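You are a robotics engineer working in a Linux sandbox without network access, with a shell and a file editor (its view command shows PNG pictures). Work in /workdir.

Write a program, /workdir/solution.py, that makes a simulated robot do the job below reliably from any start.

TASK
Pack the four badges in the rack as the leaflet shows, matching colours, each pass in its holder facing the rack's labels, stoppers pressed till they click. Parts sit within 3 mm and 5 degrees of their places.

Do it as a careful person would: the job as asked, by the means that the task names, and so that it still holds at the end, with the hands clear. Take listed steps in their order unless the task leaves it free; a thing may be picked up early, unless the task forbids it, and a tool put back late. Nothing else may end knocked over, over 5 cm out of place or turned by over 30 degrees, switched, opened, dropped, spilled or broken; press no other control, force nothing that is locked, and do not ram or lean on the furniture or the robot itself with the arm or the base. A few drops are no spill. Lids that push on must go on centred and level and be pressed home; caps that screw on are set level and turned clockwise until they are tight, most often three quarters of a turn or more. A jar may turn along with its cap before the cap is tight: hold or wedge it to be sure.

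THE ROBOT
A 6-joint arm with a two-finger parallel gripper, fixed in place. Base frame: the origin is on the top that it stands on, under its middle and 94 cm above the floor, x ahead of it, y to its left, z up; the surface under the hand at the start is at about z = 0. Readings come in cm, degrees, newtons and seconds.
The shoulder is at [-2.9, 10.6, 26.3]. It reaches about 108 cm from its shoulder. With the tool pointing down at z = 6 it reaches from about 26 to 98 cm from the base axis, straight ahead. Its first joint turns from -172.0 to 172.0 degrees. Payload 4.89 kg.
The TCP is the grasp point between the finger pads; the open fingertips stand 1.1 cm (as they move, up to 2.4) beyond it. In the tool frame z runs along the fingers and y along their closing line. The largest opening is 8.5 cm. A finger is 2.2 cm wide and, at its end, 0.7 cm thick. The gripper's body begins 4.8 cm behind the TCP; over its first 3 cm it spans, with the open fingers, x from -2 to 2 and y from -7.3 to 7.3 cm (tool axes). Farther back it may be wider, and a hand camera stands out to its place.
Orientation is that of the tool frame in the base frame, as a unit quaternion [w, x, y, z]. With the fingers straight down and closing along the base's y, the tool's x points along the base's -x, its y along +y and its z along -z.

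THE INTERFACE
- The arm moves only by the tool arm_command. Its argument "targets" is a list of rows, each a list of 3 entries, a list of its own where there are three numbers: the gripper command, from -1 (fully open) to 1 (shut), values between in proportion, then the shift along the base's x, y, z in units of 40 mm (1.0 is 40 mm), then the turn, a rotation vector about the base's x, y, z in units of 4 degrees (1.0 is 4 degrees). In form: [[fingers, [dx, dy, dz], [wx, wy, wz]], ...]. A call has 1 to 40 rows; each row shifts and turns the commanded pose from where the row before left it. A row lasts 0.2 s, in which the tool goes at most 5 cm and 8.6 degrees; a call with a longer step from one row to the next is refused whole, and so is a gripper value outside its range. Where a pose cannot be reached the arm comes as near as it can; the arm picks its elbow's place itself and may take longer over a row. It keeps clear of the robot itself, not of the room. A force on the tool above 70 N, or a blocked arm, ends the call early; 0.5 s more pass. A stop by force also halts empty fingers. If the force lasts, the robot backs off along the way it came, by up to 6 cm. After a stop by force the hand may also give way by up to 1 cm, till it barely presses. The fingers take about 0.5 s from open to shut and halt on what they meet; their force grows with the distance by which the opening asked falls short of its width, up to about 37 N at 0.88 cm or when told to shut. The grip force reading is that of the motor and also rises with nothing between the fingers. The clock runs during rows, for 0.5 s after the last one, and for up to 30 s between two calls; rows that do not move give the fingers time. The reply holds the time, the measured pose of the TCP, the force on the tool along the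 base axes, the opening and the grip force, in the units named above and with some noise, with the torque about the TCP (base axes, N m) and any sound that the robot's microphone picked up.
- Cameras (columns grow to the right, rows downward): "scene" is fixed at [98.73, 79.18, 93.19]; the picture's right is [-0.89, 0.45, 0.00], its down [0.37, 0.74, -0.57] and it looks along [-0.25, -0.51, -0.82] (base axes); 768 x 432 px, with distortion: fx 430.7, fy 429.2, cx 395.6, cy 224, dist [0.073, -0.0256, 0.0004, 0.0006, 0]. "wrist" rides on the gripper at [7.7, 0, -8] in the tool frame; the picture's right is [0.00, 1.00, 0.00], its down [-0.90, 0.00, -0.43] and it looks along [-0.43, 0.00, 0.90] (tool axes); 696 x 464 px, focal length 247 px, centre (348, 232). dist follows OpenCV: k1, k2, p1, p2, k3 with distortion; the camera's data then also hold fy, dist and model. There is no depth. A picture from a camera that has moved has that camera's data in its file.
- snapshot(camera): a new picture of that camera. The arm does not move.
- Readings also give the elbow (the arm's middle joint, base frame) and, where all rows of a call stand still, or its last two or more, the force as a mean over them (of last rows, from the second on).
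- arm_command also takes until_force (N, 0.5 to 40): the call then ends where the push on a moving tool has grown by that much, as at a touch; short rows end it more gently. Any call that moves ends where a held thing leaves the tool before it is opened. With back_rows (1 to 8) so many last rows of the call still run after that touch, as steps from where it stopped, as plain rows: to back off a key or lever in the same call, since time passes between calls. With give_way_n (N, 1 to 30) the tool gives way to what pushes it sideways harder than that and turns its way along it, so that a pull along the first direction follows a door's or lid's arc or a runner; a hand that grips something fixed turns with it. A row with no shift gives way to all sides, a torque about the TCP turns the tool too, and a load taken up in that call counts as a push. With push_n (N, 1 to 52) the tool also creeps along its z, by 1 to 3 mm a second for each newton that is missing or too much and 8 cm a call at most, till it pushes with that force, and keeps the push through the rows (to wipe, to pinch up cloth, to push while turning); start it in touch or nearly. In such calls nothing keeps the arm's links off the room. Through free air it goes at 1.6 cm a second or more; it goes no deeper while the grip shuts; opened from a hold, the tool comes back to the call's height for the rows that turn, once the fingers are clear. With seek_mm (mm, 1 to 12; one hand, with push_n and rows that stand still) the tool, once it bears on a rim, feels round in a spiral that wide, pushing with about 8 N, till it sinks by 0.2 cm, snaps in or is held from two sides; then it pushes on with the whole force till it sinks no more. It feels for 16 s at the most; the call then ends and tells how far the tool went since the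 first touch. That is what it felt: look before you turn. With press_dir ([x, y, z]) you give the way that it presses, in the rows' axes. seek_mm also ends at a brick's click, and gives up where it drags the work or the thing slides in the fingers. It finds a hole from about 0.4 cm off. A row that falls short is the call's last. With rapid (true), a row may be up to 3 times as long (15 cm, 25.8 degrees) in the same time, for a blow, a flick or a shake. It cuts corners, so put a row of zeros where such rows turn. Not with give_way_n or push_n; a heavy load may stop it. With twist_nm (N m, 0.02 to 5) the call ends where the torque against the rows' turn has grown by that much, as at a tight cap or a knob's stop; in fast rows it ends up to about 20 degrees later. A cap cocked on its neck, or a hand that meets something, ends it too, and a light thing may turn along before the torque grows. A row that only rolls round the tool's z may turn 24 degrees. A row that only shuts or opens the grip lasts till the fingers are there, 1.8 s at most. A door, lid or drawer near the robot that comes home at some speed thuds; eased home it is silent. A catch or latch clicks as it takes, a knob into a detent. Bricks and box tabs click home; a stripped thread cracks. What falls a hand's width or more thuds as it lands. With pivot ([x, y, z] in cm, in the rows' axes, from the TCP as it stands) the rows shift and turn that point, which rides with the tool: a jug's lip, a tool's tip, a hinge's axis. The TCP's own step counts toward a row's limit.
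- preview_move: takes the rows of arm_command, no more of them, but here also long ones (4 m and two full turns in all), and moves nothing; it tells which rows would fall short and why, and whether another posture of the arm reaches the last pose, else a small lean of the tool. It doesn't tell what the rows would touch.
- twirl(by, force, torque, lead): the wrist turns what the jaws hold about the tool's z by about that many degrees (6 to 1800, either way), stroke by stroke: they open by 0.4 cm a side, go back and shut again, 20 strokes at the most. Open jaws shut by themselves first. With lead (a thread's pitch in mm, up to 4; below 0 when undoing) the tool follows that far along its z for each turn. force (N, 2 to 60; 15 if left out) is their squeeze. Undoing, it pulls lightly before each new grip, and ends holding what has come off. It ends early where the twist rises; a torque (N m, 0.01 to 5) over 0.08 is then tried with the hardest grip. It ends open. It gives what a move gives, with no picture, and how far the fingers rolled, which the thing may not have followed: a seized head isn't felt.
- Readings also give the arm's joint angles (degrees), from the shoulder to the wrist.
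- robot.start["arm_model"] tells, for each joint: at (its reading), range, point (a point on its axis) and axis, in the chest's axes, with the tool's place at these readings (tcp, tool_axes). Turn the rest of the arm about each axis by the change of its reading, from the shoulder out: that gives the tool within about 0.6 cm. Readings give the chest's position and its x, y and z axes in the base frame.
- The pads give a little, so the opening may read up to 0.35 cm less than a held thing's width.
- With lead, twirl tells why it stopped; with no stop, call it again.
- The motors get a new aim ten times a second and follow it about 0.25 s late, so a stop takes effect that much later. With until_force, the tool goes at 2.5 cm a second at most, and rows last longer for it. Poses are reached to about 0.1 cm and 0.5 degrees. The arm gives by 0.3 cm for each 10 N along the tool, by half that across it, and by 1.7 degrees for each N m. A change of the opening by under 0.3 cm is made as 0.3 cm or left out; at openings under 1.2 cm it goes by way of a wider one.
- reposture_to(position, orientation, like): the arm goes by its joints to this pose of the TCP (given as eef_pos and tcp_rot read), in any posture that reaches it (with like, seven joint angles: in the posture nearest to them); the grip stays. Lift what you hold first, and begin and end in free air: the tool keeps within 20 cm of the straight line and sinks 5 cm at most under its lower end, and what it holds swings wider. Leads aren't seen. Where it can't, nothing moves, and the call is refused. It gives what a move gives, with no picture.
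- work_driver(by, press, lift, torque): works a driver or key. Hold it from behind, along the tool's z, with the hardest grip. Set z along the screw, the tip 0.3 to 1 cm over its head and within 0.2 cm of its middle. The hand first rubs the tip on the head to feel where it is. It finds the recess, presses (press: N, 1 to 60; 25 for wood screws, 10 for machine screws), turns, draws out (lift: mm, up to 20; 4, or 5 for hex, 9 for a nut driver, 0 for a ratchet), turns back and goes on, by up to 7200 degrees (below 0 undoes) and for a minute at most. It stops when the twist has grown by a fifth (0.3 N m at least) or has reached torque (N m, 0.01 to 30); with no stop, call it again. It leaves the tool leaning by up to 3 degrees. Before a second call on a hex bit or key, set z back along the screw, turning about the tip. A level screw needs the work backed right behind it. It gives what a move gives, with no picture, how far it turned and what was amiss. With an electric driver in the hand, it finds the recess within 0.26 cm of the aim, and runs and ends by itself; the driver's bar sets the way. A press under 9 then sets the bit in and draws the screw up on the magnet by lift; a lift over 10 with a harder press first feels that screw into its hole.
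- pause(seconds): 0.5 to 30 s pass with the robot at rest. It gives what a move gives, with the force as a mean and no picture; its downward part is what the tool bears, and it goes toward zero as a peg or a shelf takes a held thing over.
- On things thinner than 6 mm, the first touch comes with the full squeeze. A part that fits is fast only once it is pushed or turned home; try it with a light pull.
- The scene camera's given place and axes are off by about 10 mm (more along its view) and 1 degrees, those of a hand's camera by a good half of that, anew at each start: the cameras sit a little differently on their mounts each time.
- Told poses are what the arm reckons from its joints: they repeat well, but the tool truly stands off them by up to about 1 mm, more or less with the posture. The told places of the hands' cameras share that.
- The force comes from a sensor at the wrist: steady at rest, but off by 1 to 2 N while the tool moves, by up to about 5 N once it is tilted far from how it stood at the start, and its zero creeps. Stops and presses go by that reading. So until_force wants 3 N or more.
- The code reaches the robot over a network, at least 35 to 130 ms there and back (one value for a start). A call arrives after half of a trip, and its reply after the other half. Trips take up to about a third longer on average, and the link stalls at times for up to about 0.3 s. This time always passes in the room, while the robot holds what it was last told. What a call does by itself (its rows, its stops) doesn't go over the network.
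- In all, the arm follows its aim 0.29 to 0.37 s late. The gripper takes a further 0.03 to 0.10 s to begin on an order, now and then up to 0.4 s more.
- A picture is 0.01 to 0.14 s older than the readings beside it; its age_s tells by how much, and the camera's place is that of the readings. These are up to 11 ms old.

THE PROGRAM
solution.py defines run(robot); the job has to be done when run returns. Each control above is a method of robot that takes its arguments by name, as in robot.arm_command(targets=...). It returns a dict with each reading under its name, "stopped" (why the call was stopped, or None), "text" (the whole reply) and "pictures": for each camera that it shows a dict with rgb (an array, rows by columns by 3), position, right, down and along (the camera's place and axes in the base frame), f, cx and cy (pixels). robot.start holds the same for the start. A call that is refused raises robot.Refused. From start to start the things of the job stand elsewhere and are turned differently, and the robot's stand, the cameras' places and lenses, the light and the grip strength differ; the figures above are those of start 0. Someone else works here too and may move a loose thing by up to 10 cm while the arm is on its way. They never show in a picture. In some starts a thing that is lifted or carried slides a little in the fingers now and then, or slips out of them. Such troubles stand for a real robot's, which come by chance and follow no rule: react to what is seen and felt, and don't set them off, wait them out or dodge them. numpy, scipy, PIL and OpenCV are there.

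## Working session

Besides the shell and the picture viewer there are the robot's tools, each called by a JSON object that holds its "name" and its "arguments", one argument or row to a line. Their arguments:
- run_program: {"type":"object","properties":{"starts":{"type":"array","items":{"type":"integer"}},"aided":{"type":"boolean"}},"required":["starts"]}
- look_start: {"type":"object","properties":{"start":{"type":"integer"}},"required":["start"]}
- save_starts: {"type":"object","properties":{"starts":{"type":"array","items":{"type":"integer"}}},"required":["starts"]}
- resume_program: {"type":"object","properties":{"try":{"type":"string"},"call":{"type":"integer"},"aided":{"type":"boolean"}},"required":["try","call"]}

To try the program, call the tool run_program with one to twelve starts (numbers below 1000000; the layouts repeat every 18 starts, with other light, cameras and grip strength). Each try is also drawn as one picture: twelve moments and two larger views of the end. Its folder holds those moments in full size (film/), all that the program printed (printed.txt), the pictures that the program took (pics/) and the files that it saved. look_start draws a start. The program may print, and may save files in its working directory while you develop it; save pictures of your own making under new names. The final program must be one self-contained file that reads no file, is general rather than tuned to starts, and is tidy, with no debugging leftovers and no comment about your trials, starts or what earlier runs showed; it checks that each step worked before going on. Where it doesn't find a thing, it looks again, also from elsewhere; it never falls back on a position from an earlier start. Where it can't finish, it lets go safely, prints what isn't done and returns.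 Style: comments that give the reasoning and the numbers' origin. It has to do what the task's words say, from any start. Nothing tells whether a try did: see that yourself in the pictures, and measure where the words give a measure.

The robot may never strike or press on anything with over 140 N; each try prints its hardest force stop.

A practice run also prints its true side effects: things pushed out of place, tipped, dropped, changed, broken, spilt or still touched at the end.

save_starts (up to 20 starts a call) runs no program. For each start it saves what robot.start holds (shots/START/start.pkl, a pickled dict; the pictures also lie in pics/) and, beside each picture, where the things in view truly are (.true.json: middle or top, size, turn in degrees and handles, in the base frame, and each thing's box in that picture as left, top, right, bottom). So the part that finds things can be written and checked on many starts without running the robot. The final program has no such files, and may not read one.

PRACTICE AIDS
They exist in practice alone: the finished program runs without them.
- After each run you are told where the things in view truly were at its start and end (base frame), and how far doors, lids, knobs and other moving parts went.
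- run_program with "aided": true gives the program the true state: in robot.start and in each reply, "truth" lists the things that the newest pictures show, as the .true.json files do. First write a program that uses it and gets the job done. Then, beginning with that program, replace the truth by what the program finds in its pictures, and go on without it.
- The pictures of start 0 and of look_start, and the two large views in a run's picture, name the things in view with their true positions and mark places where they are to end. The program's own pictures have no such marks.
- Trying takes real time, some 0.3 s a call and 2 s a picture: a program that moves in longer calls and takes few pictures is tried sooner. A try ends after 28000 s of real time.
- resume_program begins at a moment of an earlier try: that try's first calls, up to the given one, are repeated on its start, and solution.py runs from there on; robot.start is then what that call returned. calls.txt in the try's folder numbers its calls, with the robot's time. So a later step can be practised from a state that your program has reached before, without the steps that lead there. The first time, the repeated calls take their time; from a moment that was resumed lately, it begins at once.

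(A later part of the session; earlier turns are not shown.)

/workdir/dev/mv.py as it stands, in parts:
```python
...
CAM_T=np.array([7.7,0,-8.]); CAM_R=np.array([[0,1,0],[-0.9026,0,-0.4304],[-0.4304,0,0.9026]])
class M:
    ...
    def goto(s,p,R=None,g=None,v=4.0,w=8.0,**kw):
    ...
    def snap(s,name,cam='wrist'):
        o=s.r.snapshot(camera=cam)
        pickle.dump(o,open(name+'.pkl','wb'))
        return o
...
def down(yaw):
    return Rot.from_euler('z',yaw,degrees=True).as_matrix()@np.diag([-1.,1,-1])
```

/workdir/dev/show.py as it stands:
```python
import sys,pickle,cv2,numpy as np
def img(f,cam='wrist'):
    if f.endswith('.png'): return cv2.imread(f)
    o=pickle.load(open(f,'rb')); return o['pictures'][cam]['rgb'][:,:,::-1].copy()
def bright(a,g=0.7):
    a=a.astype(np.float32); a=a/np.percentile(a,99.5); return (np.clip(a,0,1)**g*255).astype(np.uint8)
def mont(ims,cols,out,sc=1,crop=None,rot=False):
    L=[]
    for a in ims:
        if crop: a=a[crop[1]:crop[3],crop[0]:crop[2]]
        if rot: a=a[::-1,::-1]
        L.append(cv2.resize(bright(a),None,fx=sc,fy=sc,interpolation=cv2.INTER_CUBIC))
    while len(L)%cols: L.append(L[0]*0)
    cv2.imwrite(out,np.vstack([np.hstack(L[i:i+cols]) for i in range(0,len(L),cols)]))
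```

View /workdir/v/a.png

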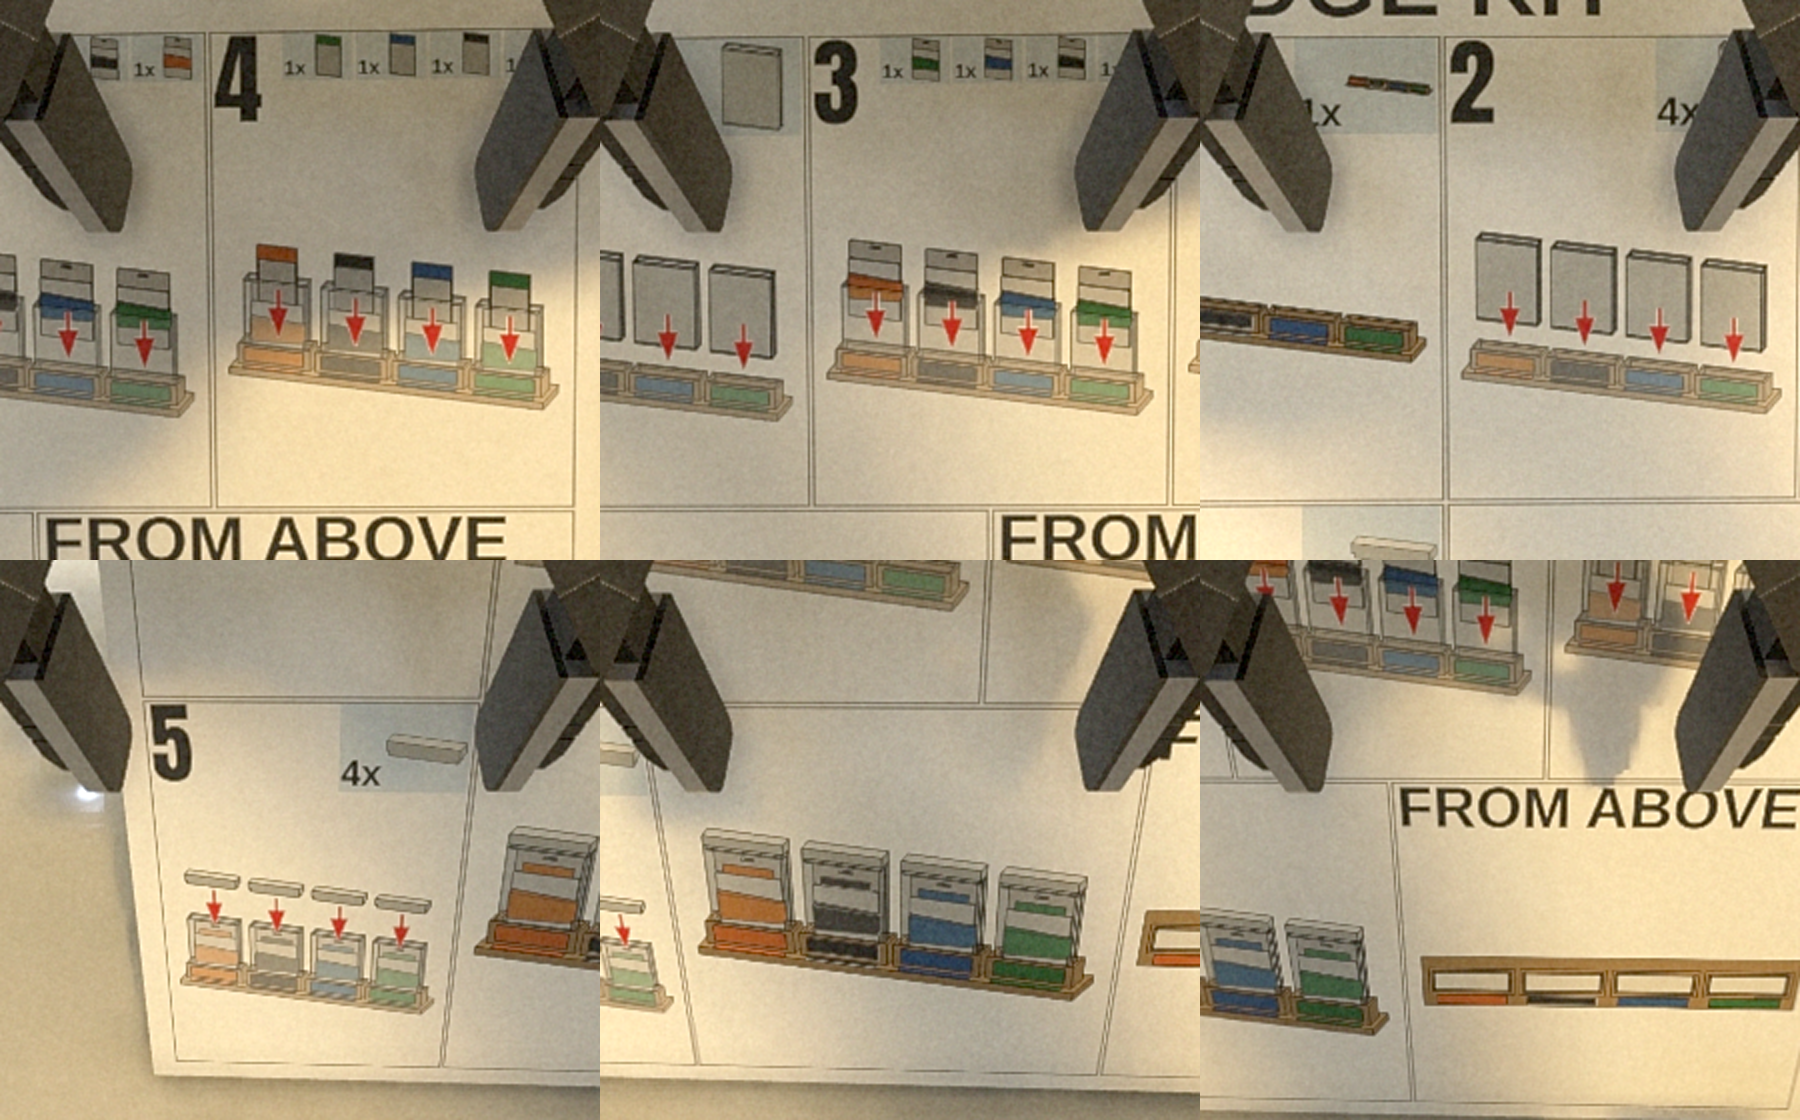

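View /workdir/v/b.png

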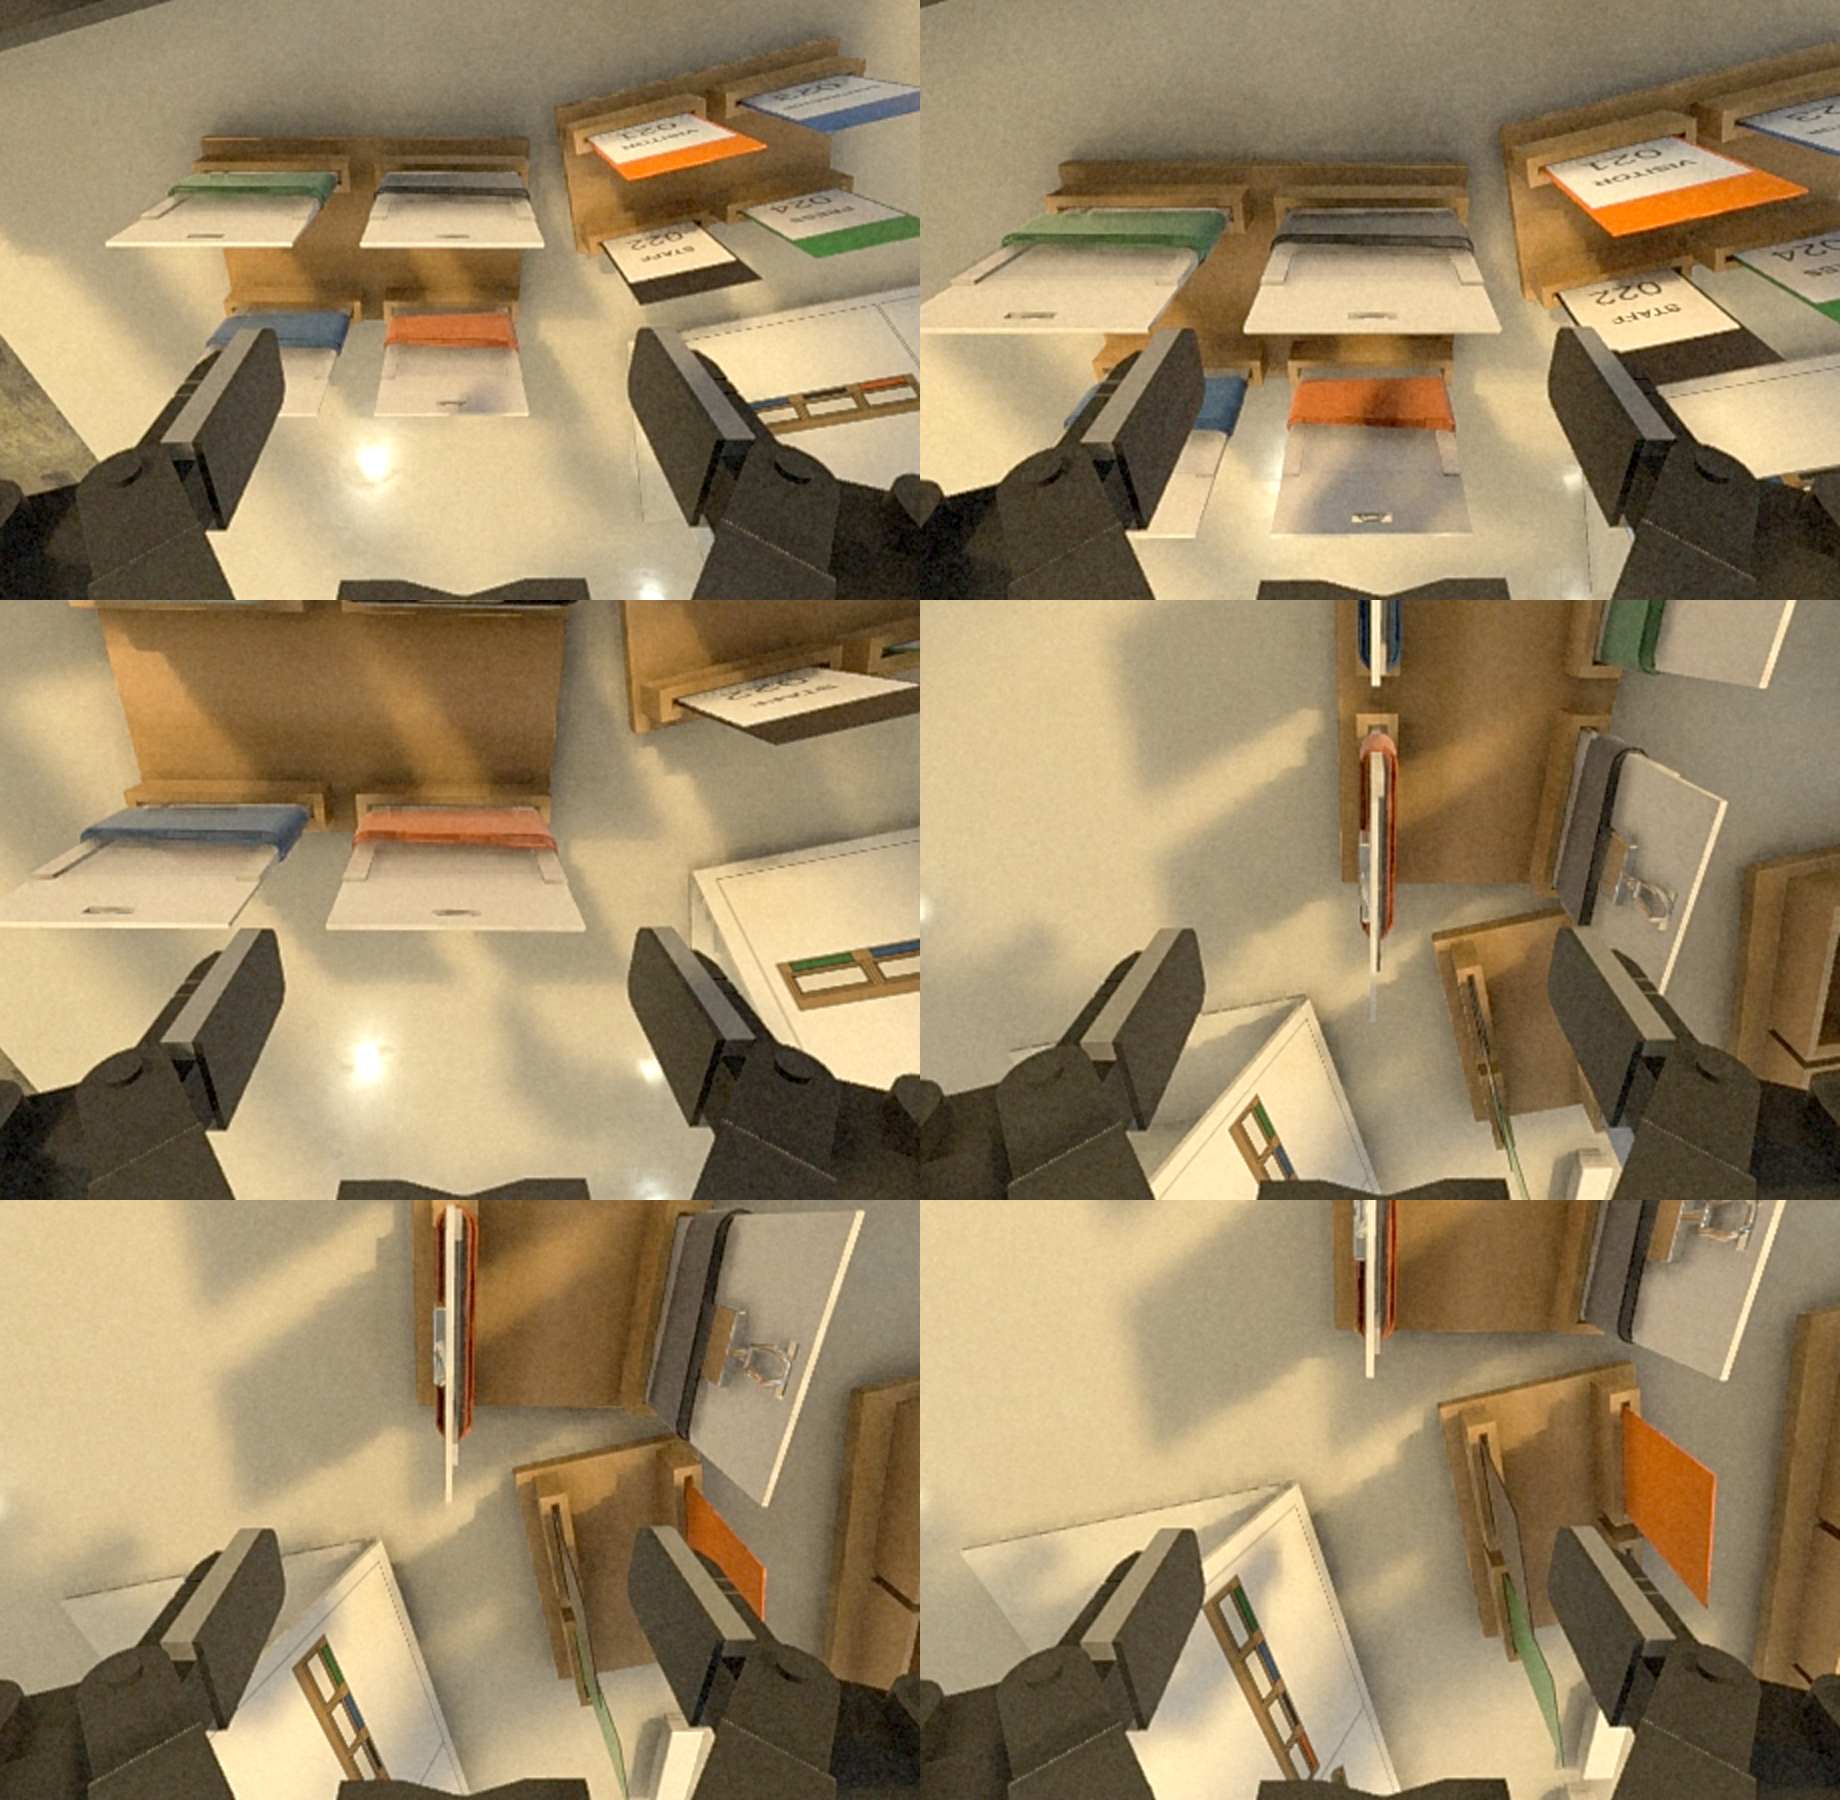

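View /workdir/v/c.png

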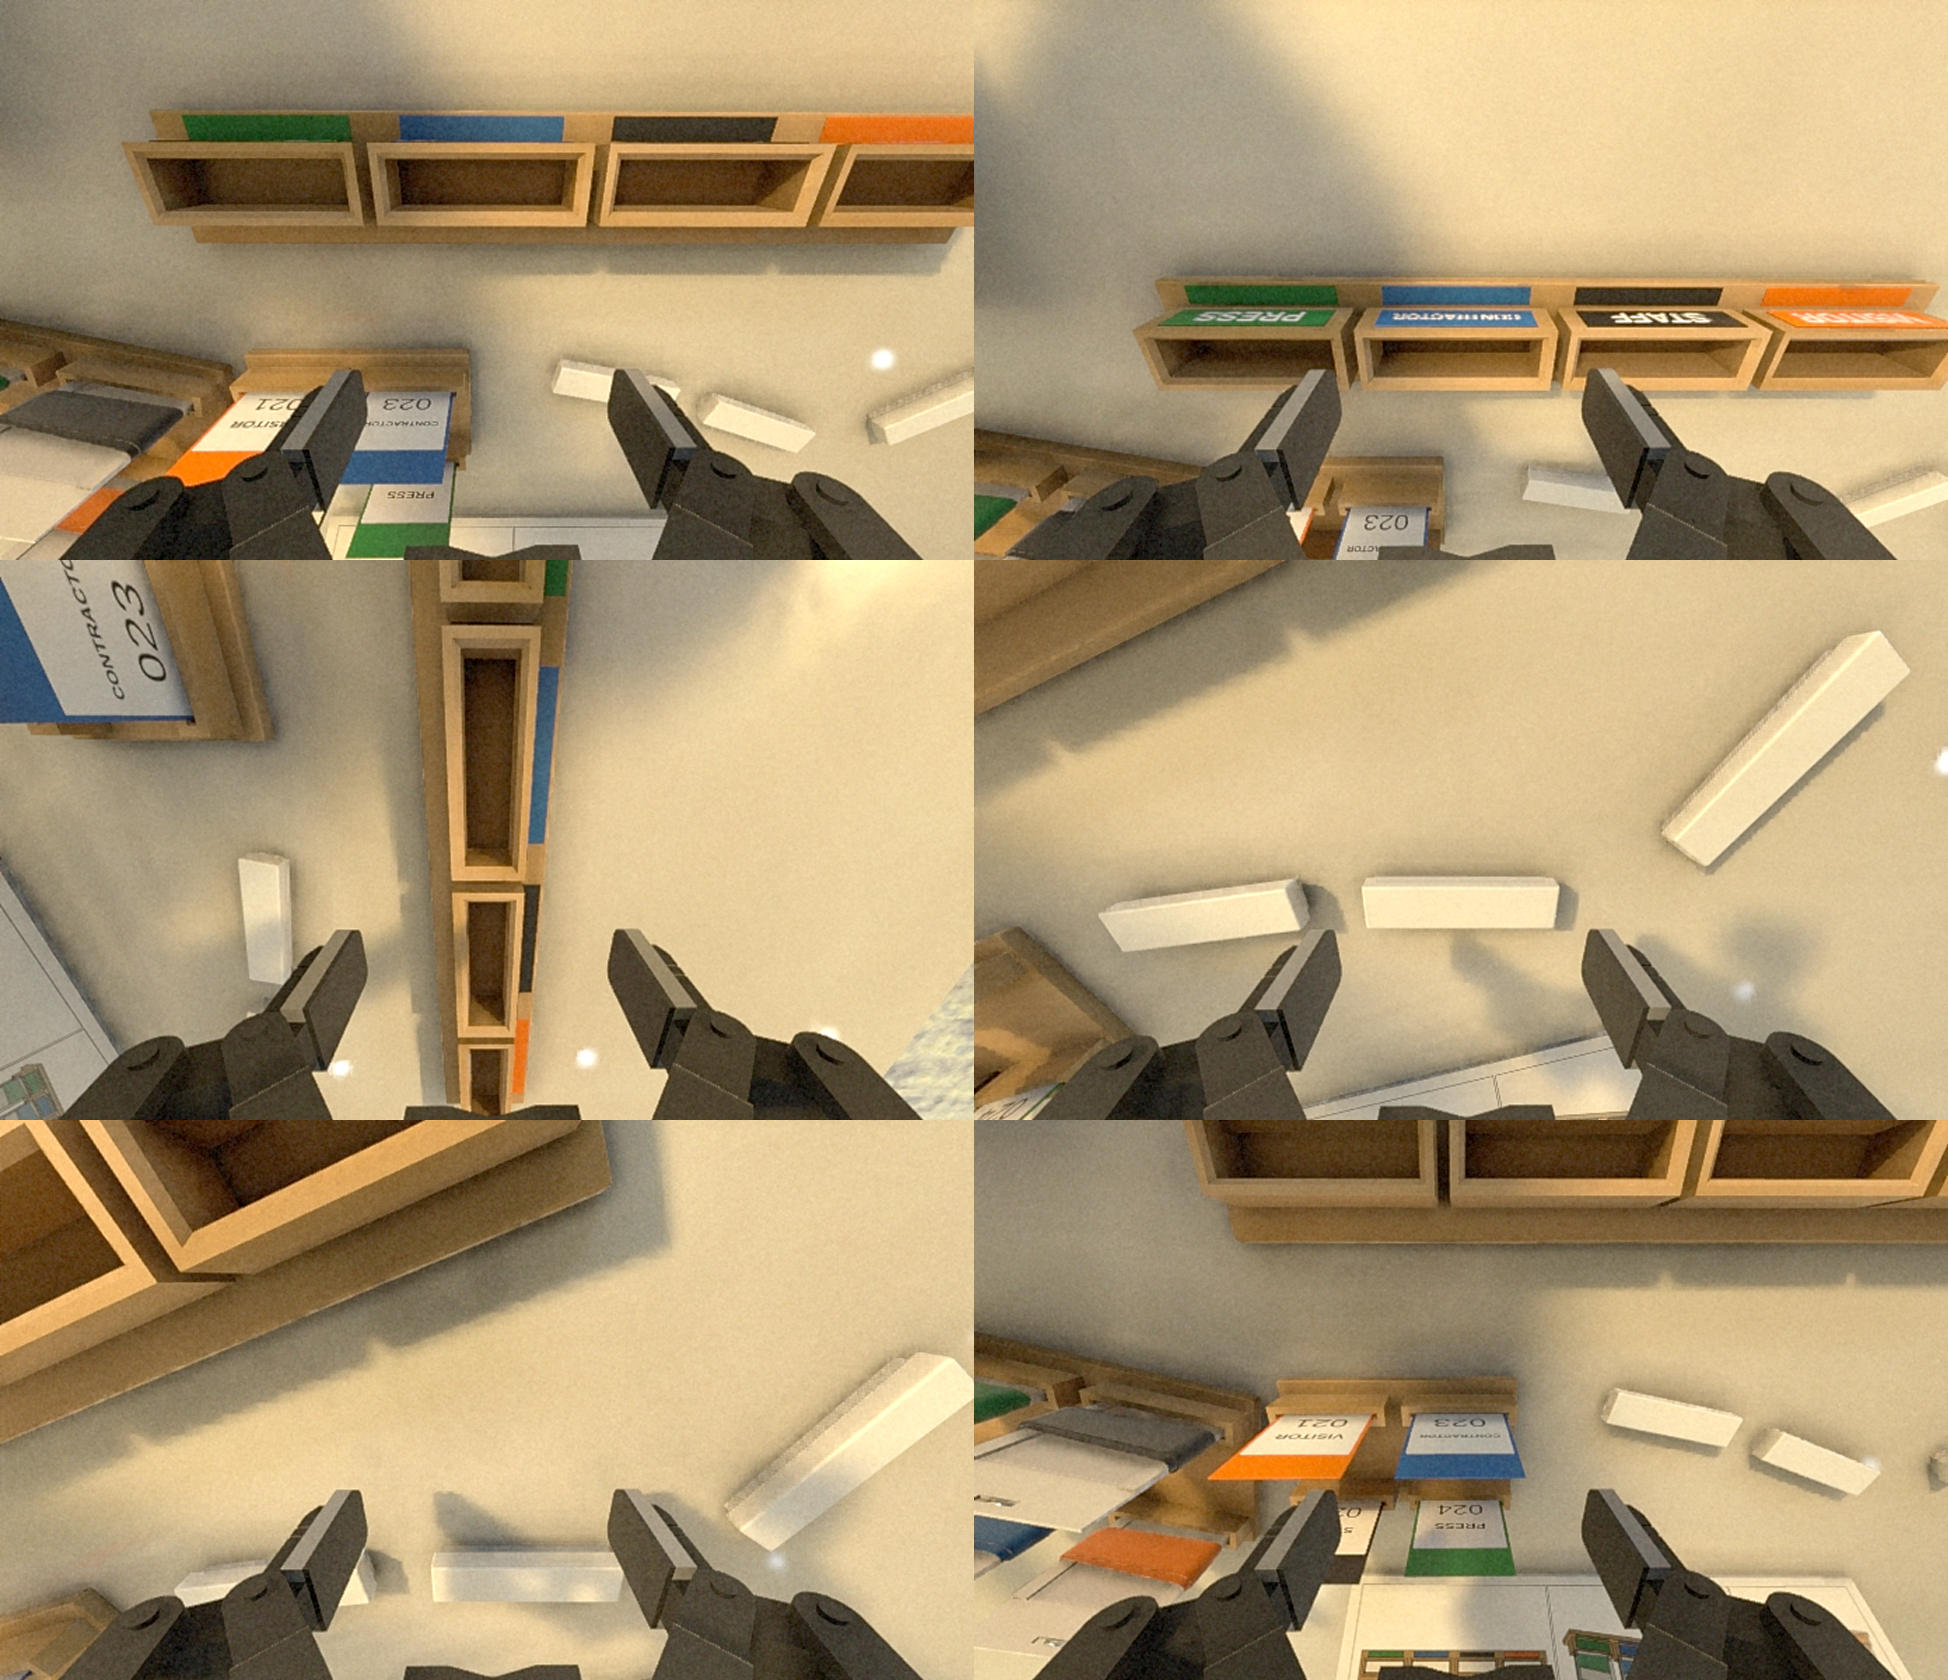

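View /workdir/v/d.png

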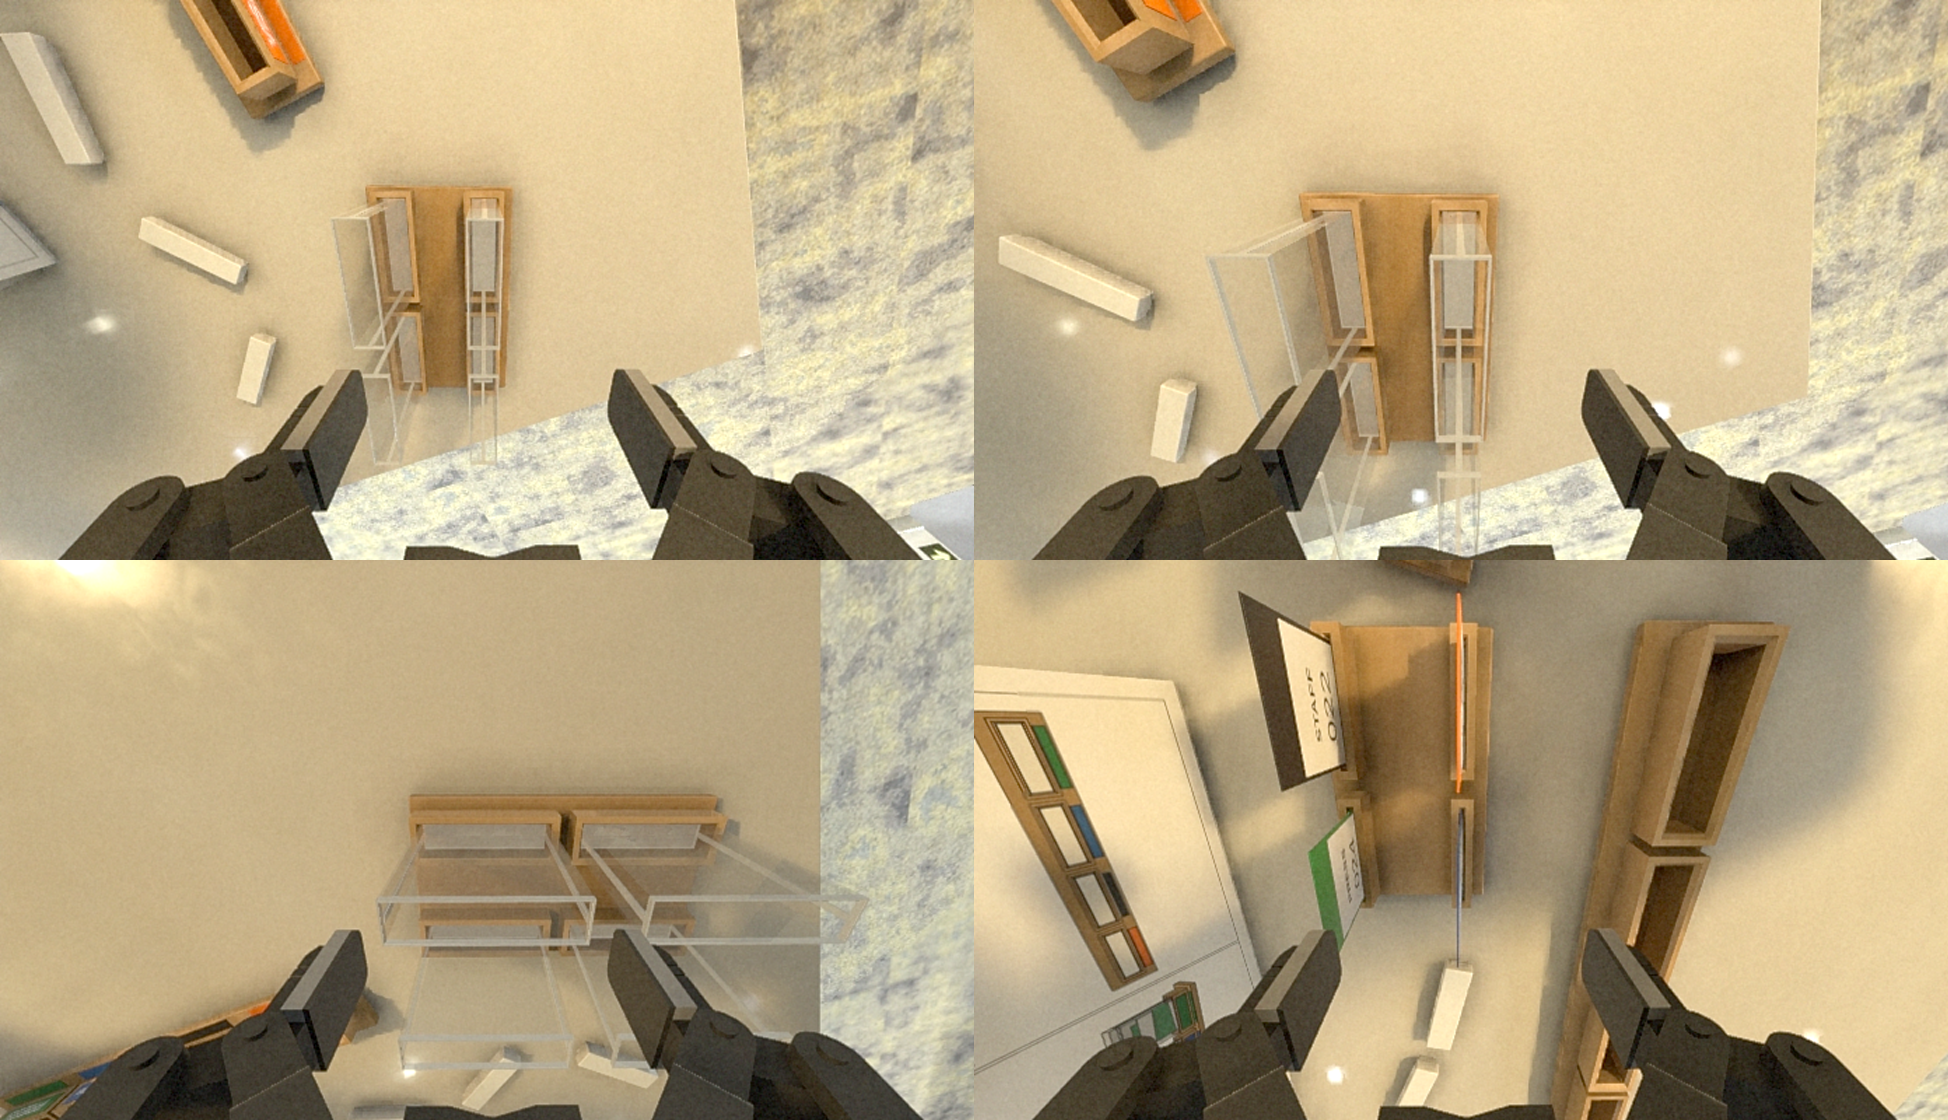

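```bash
cd /workdir && cat dev/mv.py > solution.py && cat >> solution.py <<'EOF'
def camat(m,xy,z,yaw,g=None,tilt=0):
    R=down(yaw)@Rot.from_euler('y',tilt,degrees=True).as_matrix()
    m.goto(np.array([xy[0],xy[1],z])-R@CAM_T,R,g)
def run(robot):
    m=M(robot)
    # rack from several sides
    m.goto([45,-20,22],down(-90))
    i=0
    for yaw,xy,z in [(-90,(45,-20),30),(-90,(35,-13),20),(-90,(55,-13),20),(-90,(45,-22),17),(0,(35,-20),26),(0,(45,-17),18),(0,(25,-23),24),(90,(45,-27),28),(90,(55,-26),20),(90,(40,-22),18),(135,(55,-28),26),(-45,(40,-14),26),(-135,(55,-14),26)]:
        if abs(yaw)==135 and yaw<0:
            camat(m,(45,-20),30,0)
        camat(m,xy,z,yaw); m.snap(f'r{i}'); i+=1
    m.goto([45,-20,26],down(-90))
    # holder close-ups: black one at 17.8,-32.2, front toward +y
    c=np.array([17.8,-32.2]); u=np.array([np.cos(np.radians(-14)),np.sin(np.radians(-14))]); n=np.array([-u[1],u[0]])
    camat(m,c+n*2,26,-104,1)
    camat(m,c+n*2,16.5,-104); m.snap('h0')
    camat(m,c+n*4,15.5,-104); m.snap('h1')
    camat(m,c+n*4+u*2.7,15.5,-104); m.snap('h2')
    camat(m,c+n*2+u*2.7,15.5,-104); m.snap('h3')
    camat(m,c+n*2+u*2.7,26,-104)
    camat(m,c+n*0.3-u*2,26,-14,-0.3)
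    camat(m,c+n*0.3-u*2,18,-14); m.snap('h4')
    camat(m,c+n*0.3-u*4,18,-14); m.snap('h5')
    camat(m,c+n*0.3+u*2.7,15.3,-14); m.snap('h6')
    camat(m,c+n*0.8+u*2.7,15.3,-14); m.snap('h7')
    camat(m,c+n*0.8+u*2.7,30,-14)
    # stopper from low
    c=np.array([59.7,-36.2]); u=np.array([np.cos(np.radians(-20)),np.sin(np.radians(-20))]); n=np.array([-u[1],u[0]])
    camat(m,c+n*8,30,-110,-1)
    camat(m,c+n*8,10,-110,-1); m.snap('st0')
    m.goto(np.r_[c,14],down(-20),-0.2)
    m.goto(np.r_[c,1.9],down(-20))
    m.snap('st1')
    m.goto(np.r_[c,1.9],down(-20),1); print(m.last['text'])
    m.snap('st2')
    m.goto(np.r_[c,14],down(-20),1); print(m.last['text'])
    m.snap('st3')
    m.goto([100,20,45],down(-20)@Rot.from_euler('y',-40,degrees=True).as_matrix()); m.snap('st4','scene')
    m.goto(np.r_[c,24],down(-20))
    m.goto(np.r_[c,2],down(-20))
    m.goto(np.r_[c,2],down(-20),-0.2)
    m.goto(np.r_[c,26],down(-20))
    c=np.array([82.4,-10.2]); u=np.array([np.cos(np.radians(-23)),np.sin(np.radians(-23))]); n=np.array([-u[1],u[0]])
    camat(m,c,30,-23,-0.2)
    camat(m,c-u*2,19,-23); m.snap('sl0')
    camat(m,c+u*2,17,-23); m.snap('sl1')
    camat(m,c+u*4,16.5,-23); m.snap('sl2')
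    camat(m,c+u*4,30,-23)
EOF
```

```text
(no output)
```

{"name": "run_program", "arguments": {
  "starts": [4],
  "aided": true
}}

```text
start 4: the program ran to its end; ended at 91 s after 73 calls; force stops 1, the hardest at 76 N; side effects: pack lid is still touched; picture: runs/005_start4/film.png
truly, at the start (base frame, cm): clear badge sleeve middle [92.2, -14.4, 6.8], turned 157.0 degrees; orange lanyard bundle middle [15.7, -40.4, 6.2], turned 166.0 degrees; visitor pass middle [27.7, -32.0, 5.3], turned -180.0 degrees; clear badge sleeve middle [82.4, -10.2, 6.8], turned 157.0 degrees; black lanyard bundle middle [17.8, -32.2, 6.2], turned 166.0 degrees; staff pass middle [27.7, -38.0, 5.3], turned -180.0 degrees; clear badge sleeve middle [89.2, -21.4, 6.8], turned 157.0 degrees; blue lanyard bundle middle [6.4, -38.0, 6.2], turned 166.0 degrees; contractor pass middle [35.3, -32.0, 5.3], turned -180.0 degrees; clear badge sleeve middle [79.4, -17.2, 6.8], turned 157.0 degrees; green lanyard bundle middle [8.5, -29.8, 6.2], turned 166.0 degrees; press pass middle [35.3, -37.8, 5.3], turned -180.0 degrees; sleeve stopper middle [59.7, -36.2, 0.9], turned -20.0 degrees; sleeve stopper middle [85.1, -37.8, 0.9], turned 131.0 degrees; sleeve stopper middle [72.6, -34.6, 0.9], turned 36.0 degrees; sleeve stopper middle [48.8, -32.9, 0.9], turned -12.0 degrees
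truly, at the end (base frame, cm): clear badge sleeve middle [92.6, -14.6, 6.8], turned 156.0 degrees; orange lanyard bundle middle [15.7, -40.4, 6.2], turned 166.0 degrees; visitor pass middle [27.6, -32.0, 5.3], turned -179.0 degrees; clear badge sleeve middle [82.9, -10.3, 6.8], turned 157.0 degrees; black lanyard bundle middle [17.8, -32.2, 6.2], turned 166.0 degrees; staff pass middle [27.8, -38.3, 5.3], turned -179.0 degrees; clear badge sleeve middle [89.5, -21.5, 6.8], turned 156.0 degrees; blue lanyard bundle middle [6.4, -38.0, 6.2], turned 166.0 degrees; contractor pass middle [35.2, -31.8, 5.3], turned -179.0 degrees; clear badge sleeve middle [79.8, -17.2, 6.8], turned 156.0 degrees; green lanyard bundle middle [8.5, -29.8, 6.2], turned 166.0 degrees; press pass middle [35.3, -38.0, 5.3], turned -179.0 degrees; sleeve stopper middle [92.0, -14.2, 24.7], turned 67.0 degrees; sleeve stopper middle [85.1, -37.8, 0.9], turned 131.0 degrees; sleeve stopper middle [72.6, -34.6, 0.9], turned 36.0 degrees; sleeve stopper middle [48.8, -32.9, 0.9], turned -12.0 degrees
   1.9] -> [59.77, -36.17, 2.03] None [-45.9, 43.5, 0.0, 98.5, 142.1, 89.9, -26.0] [0.2, 2.8, 8.7] 8.4 67.2
clock: 67.2
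eef_pos: [59.77, -36.17, 2.03]
tcp_rot: [0.001, 0.173, 0.985, 0.001]
wrist_force: [0.2, 2.8, 8.7]
ft_torque: [0.03, 0.02, 0.01]
width: 8.4
grasp_force: 32.6
joint angles: [-45.9, 43.5, 0.0, 98.5, 142.1, 89.9, -26.0]
elbow: [26.9, -20.48, 57.1]
joints allow a turn about the tool's z of: [200.0, -150.0]
chest position: [-0.02, -0.02, 26.31]
chest axes: [[1.0, 0.0, 0.0002], [0.0, 1.0, -0.0001], [-0.0002, 0.0001, 1.0]]
goto [ 59.7 -36.2  14. ] -> [59.59, -36.29, 13.69] None [-46.0, 32.2, 0.0, 96.3, 128.5, 90.0, -26.1] [0.2, 0.4, -0.4] 8.4 68.6
clock: 68.6
eef_pos: [59.59, -36.29, 13.69]
tcp_rot: [0.0, 0.173, 0.985, 0.0]
wrist_force: [0.2, 0.4, -0.4]
ft_torque: [-0.07, 0.03, 0.0]
width: 8.4
grasp_force: 33.0
joint angles: [-46.0, 32.2, 0.0, 96.3, 128.5, 90.0, -26.1]
elbow: [22.19, -15.79, 62.3]
joints allow a turn about the tool's z of: [200.0, -150.0]
chest position: [-0.02, -0.02, 26.31]
chest axes: [[1.0, 0.0, 0.0], [0.0, 1.0, 0.0], [0.0, 0.0, 1.0]]
goto [100  20  45] -> [100.01, 19.98, 45.13] None [8.4, 58.4, 0.0, 17.9, 112.4, 107.9, 22.6] [-1.1, 0.0, -0.5] 8.4 73.4
goto [ 59.7 -36.2  24. ] -> [59.73, -36.28, 24.04] None [-46.1, 24.9, 0.0, 90.2, 115.1, 89.7, -26.0] [-0.2, -0.1, -0.4] 8.4 78.0
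goto [ 59.7 -36.2   2. ] -> [59.78, -36.25, 2.09] None [-45.8, 43.6, 0.0, 98.1, 141.5, 90.3, -25.8] [-0.6, -0.2, 2.6] 8.4 80.0
goto [ 59.7 -36.2   2. ] -> [59.73, -36.19, 2.05] None [-46.0, 43.4, 0.0, 98.7, 142.4, 89.9, -25.8] [0.7, -1.2, 3.3] 8.4 80.9
goto [ 59.7 -36.2  26. ] -> [59.66, -36.14, 25.86] None [-45.9, 23.8, 0.0, 88.9, 112.7, 90.0, -26.3] [-0.3, -0.1, -0.1] 8.4 82.8
goto [ 89.49 -13.21  22.  ] -> [89.47, -13.21, 21.93] None [-18.1, 54.6, 0.0, 42.4, 96.8, 90.3, 5.0] [-0.2, 0.0, -0.1] 8.4 85.5
goto [ 87.65 -12.43  11.  ] -> [87.85, -12.52, 12.3] None [-18.1, 55.2, 0.0, 56.1, 111.9, 89.8, 5.0] [-0.3, -0.1, 23.9] 8.36 86.9
goto [ 91.33 -13.99   9.  ] -> [91.2, -13.87, 10.51] None [-18.2, 62.4, 0.0, 44.6, 107.4, 89.9, 4.8] [-17.3, 7.5, 51.4] 8.93 88.1
goto [ 93.17 -14.77   8.5 ] -> [92.1, -14.25, 10.58] stopped in row 1: the force on the tool passed its limit at 76 N (the readings are from after the stop); the commanded pose is now the measured one [-18.3, 64.0, 0.0, 41.1, 105.6, 89.8, 4.8] [1.7, -0.7, 8.8] 8.93 89.1
goto [ 93.17 -14.77  22.  ] -> [93.04, -14.72, 21.76] None [-18.2, 63.5, 0.0, 25.4, 89.1, 90.3, 4.8] [-0.3, 0.2, 0.1] 8.93 90.5
```

```bash
cd /workdir/dev; python3 -c "
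from show import *
d='../runs/005_start4/'
mont([img(d+f'h{i}.pkl') for i in range(8)],2,'../v/a.png',1.4,(0,0,696,340))
mont([img(d+f'r{i}.pkl') for i in range(12)],3,'../v/b.png',0.95,(0,0,696,400))
mont([img(d+f'{i}.pkl') for i in 'st0 st1 st3 sl0 sl1 sl2'.split()],2,'../v/c.png',1.3,(0,0,696,464))
"; head -20 ../runs/005_start4/printed.txt
```

```text
goto [ 45 -20  22] -> [45.06, -19.94, 22.04] None [-44.9, -0.3, 0.0, 125.5, 125.0, 89.9, 45.1] [-0.2, -0.3, 0.5] 8.51 3.1
goto [ 45.  -27.7  22. ] -> [44.95, -27.74, 21.93] None [-51.7, 5.1, 0.0, 119.9, 125.0, 90.0, 38.2] [-0.3, -0.4, 0.3] 8.51 4.3
goto [ 35.  -20.7  12. ] -> [35.01, -20.68, 12.02] None [-57.6, 1.5, 0.0, 144.7, 146.5, 90.0, 32.3] [0.1, -0.3, 0.3] 8.51 5.9
goto [ 55.  -20.7  12. ] -> [55.04, -20.67, 12.04] None [-37.4, 21.8, 0.0, 116.8, 138.3, 90.2, 53.1] [0.0, 0.1, -0.1] 8.51 7.8
goto [ 45.  -29.7   9. ] -> [44.98, -29.75, 8.97] None [-53.4, 21.4, 0.0, 125.3, 147.0, 89.7, 36.6] [0.4, -0.1, 0.3] 8.51 9.4
goto [ 42.7 -20.   18. ] -> [42.67, -20.07, 18.01] None [-47.4, 1.0, 0.0, 131.6, 132.7, 90.0, -47.5] [-0.6, 0.1, -0.3] 8.51 12.7
goto [ 52.7 -17.   10. ] -> [52.76, -16.92, 10.01] None [-35.5, 20.7, 0.0, 123.5, 144.0, 90.1, -35.5] [-0.3, 0.5, 0.8] 8.51 14.3
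goto [ 32.7 -23.   16. ] -> [32.71, -22.96, 16.04] None [-63.3, -6.2, 0.0, 142.5, 136.4, 89.7, -63.3] [0.2, 0.1, -0.5] 8.51 16.3
goto [ 45.  -19.3  20. ] -> [44.92, -19.44, 19.97] None [-44.3, 1.2, 0.0, 127.7, 129.0, 90.2, -134.3] [-0.1, -0.3, 0.0] 8.51 19.5
goto [ 55.  -18.3  12. ] -> [55.0, -18.19, 12.01] None [-35.2, 20.7, 0.0, 118.8, 139.7, 90.1, -125.5] [-0.2, 0.4, 0.9] 8.51 21.1
goto [ 40.  -14.3  10. ] -> [39.97, -14.36, 9.98] None [-44.3, 7.2, 0.0, 143.7, 150.7, 89.9, -134.2] [0.3, -0.2, 0.4] 8.51 22.9
goto [ 49.56 -22.56  18.  ] -> [49.23, -22.06, 17.61] None [-43.0, 10.2, 0.0, 122.0, 132.4, 90.2, -175.1] [0.1, 0.0, 0.4] 8.51 24.9
goto [ 45.44 -19.44  18.  ] -> [45.53, -19.52, 18.09] None [-43.8, 4.1, 0.0, 128.2, 132.3, 90.3, 1.0] [-0.4, -0.2, 0.2] 8.51 30.3
goto [ 52.7 -20.   22. ] -> [52.72, -20.01, 21.98] None [-38.5, 9.1, 0.0, 115.2, 124.1, 89.9, -38.4] [-0.2, 0.0, -0.3] 8.51 32.4
goto [ 49.56 -19.44  18.  ] -> [49.53, -19.49, 18.07] None [-40.4, 8.6, 0.0, 123.1, 132.1, 90.1, 94.4] [-0.1, -0.3, -0.1] 8.51 36.5
goto [ 45 -20  26] -> [44.91, -20.04, 26.0] None [-44.9, -3.8, 0.0, 122.0, 118.2, 90.2, 45.0] [-0.3, 0.4, 0.1] 8.51 38.5
goto [ 16.42 -37.73  18.  ] -> [16.41, -37.78, 18.04] None [-94.7, -2.8, 0.0, 135.3, 132.5, 89.8, 9.3] [0.6, 0.2, -0.1] 0.0 41.0
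goto [ 16.42 -37.73   8.5 ] -> [16.39, -37.71, 8.45] None [-94.6, 12.6, 0.0, 141.0, 153.6, 90.0, 9.4] [-0.3, -0.3, 0.1] 0.0 42.3
goto [ 16.9  -35.79   7.5 ] -> [16.91, -35.8, 7.54] None [-94.1, 12.8, 0.0, 144.0, 156.9, 90.0, 9.9] [-0.3, -0.5, 0.5] 0.0 43.4
goto [ 19.52 -36.44   7.5 ] -> [19.53, -36.36, 7.46] None [-89.7, 14.3, 0.0, 141.7, 156.1, 90.1, 14.3] [0.2, -0.2, -0.1] 0.0 44.4
```

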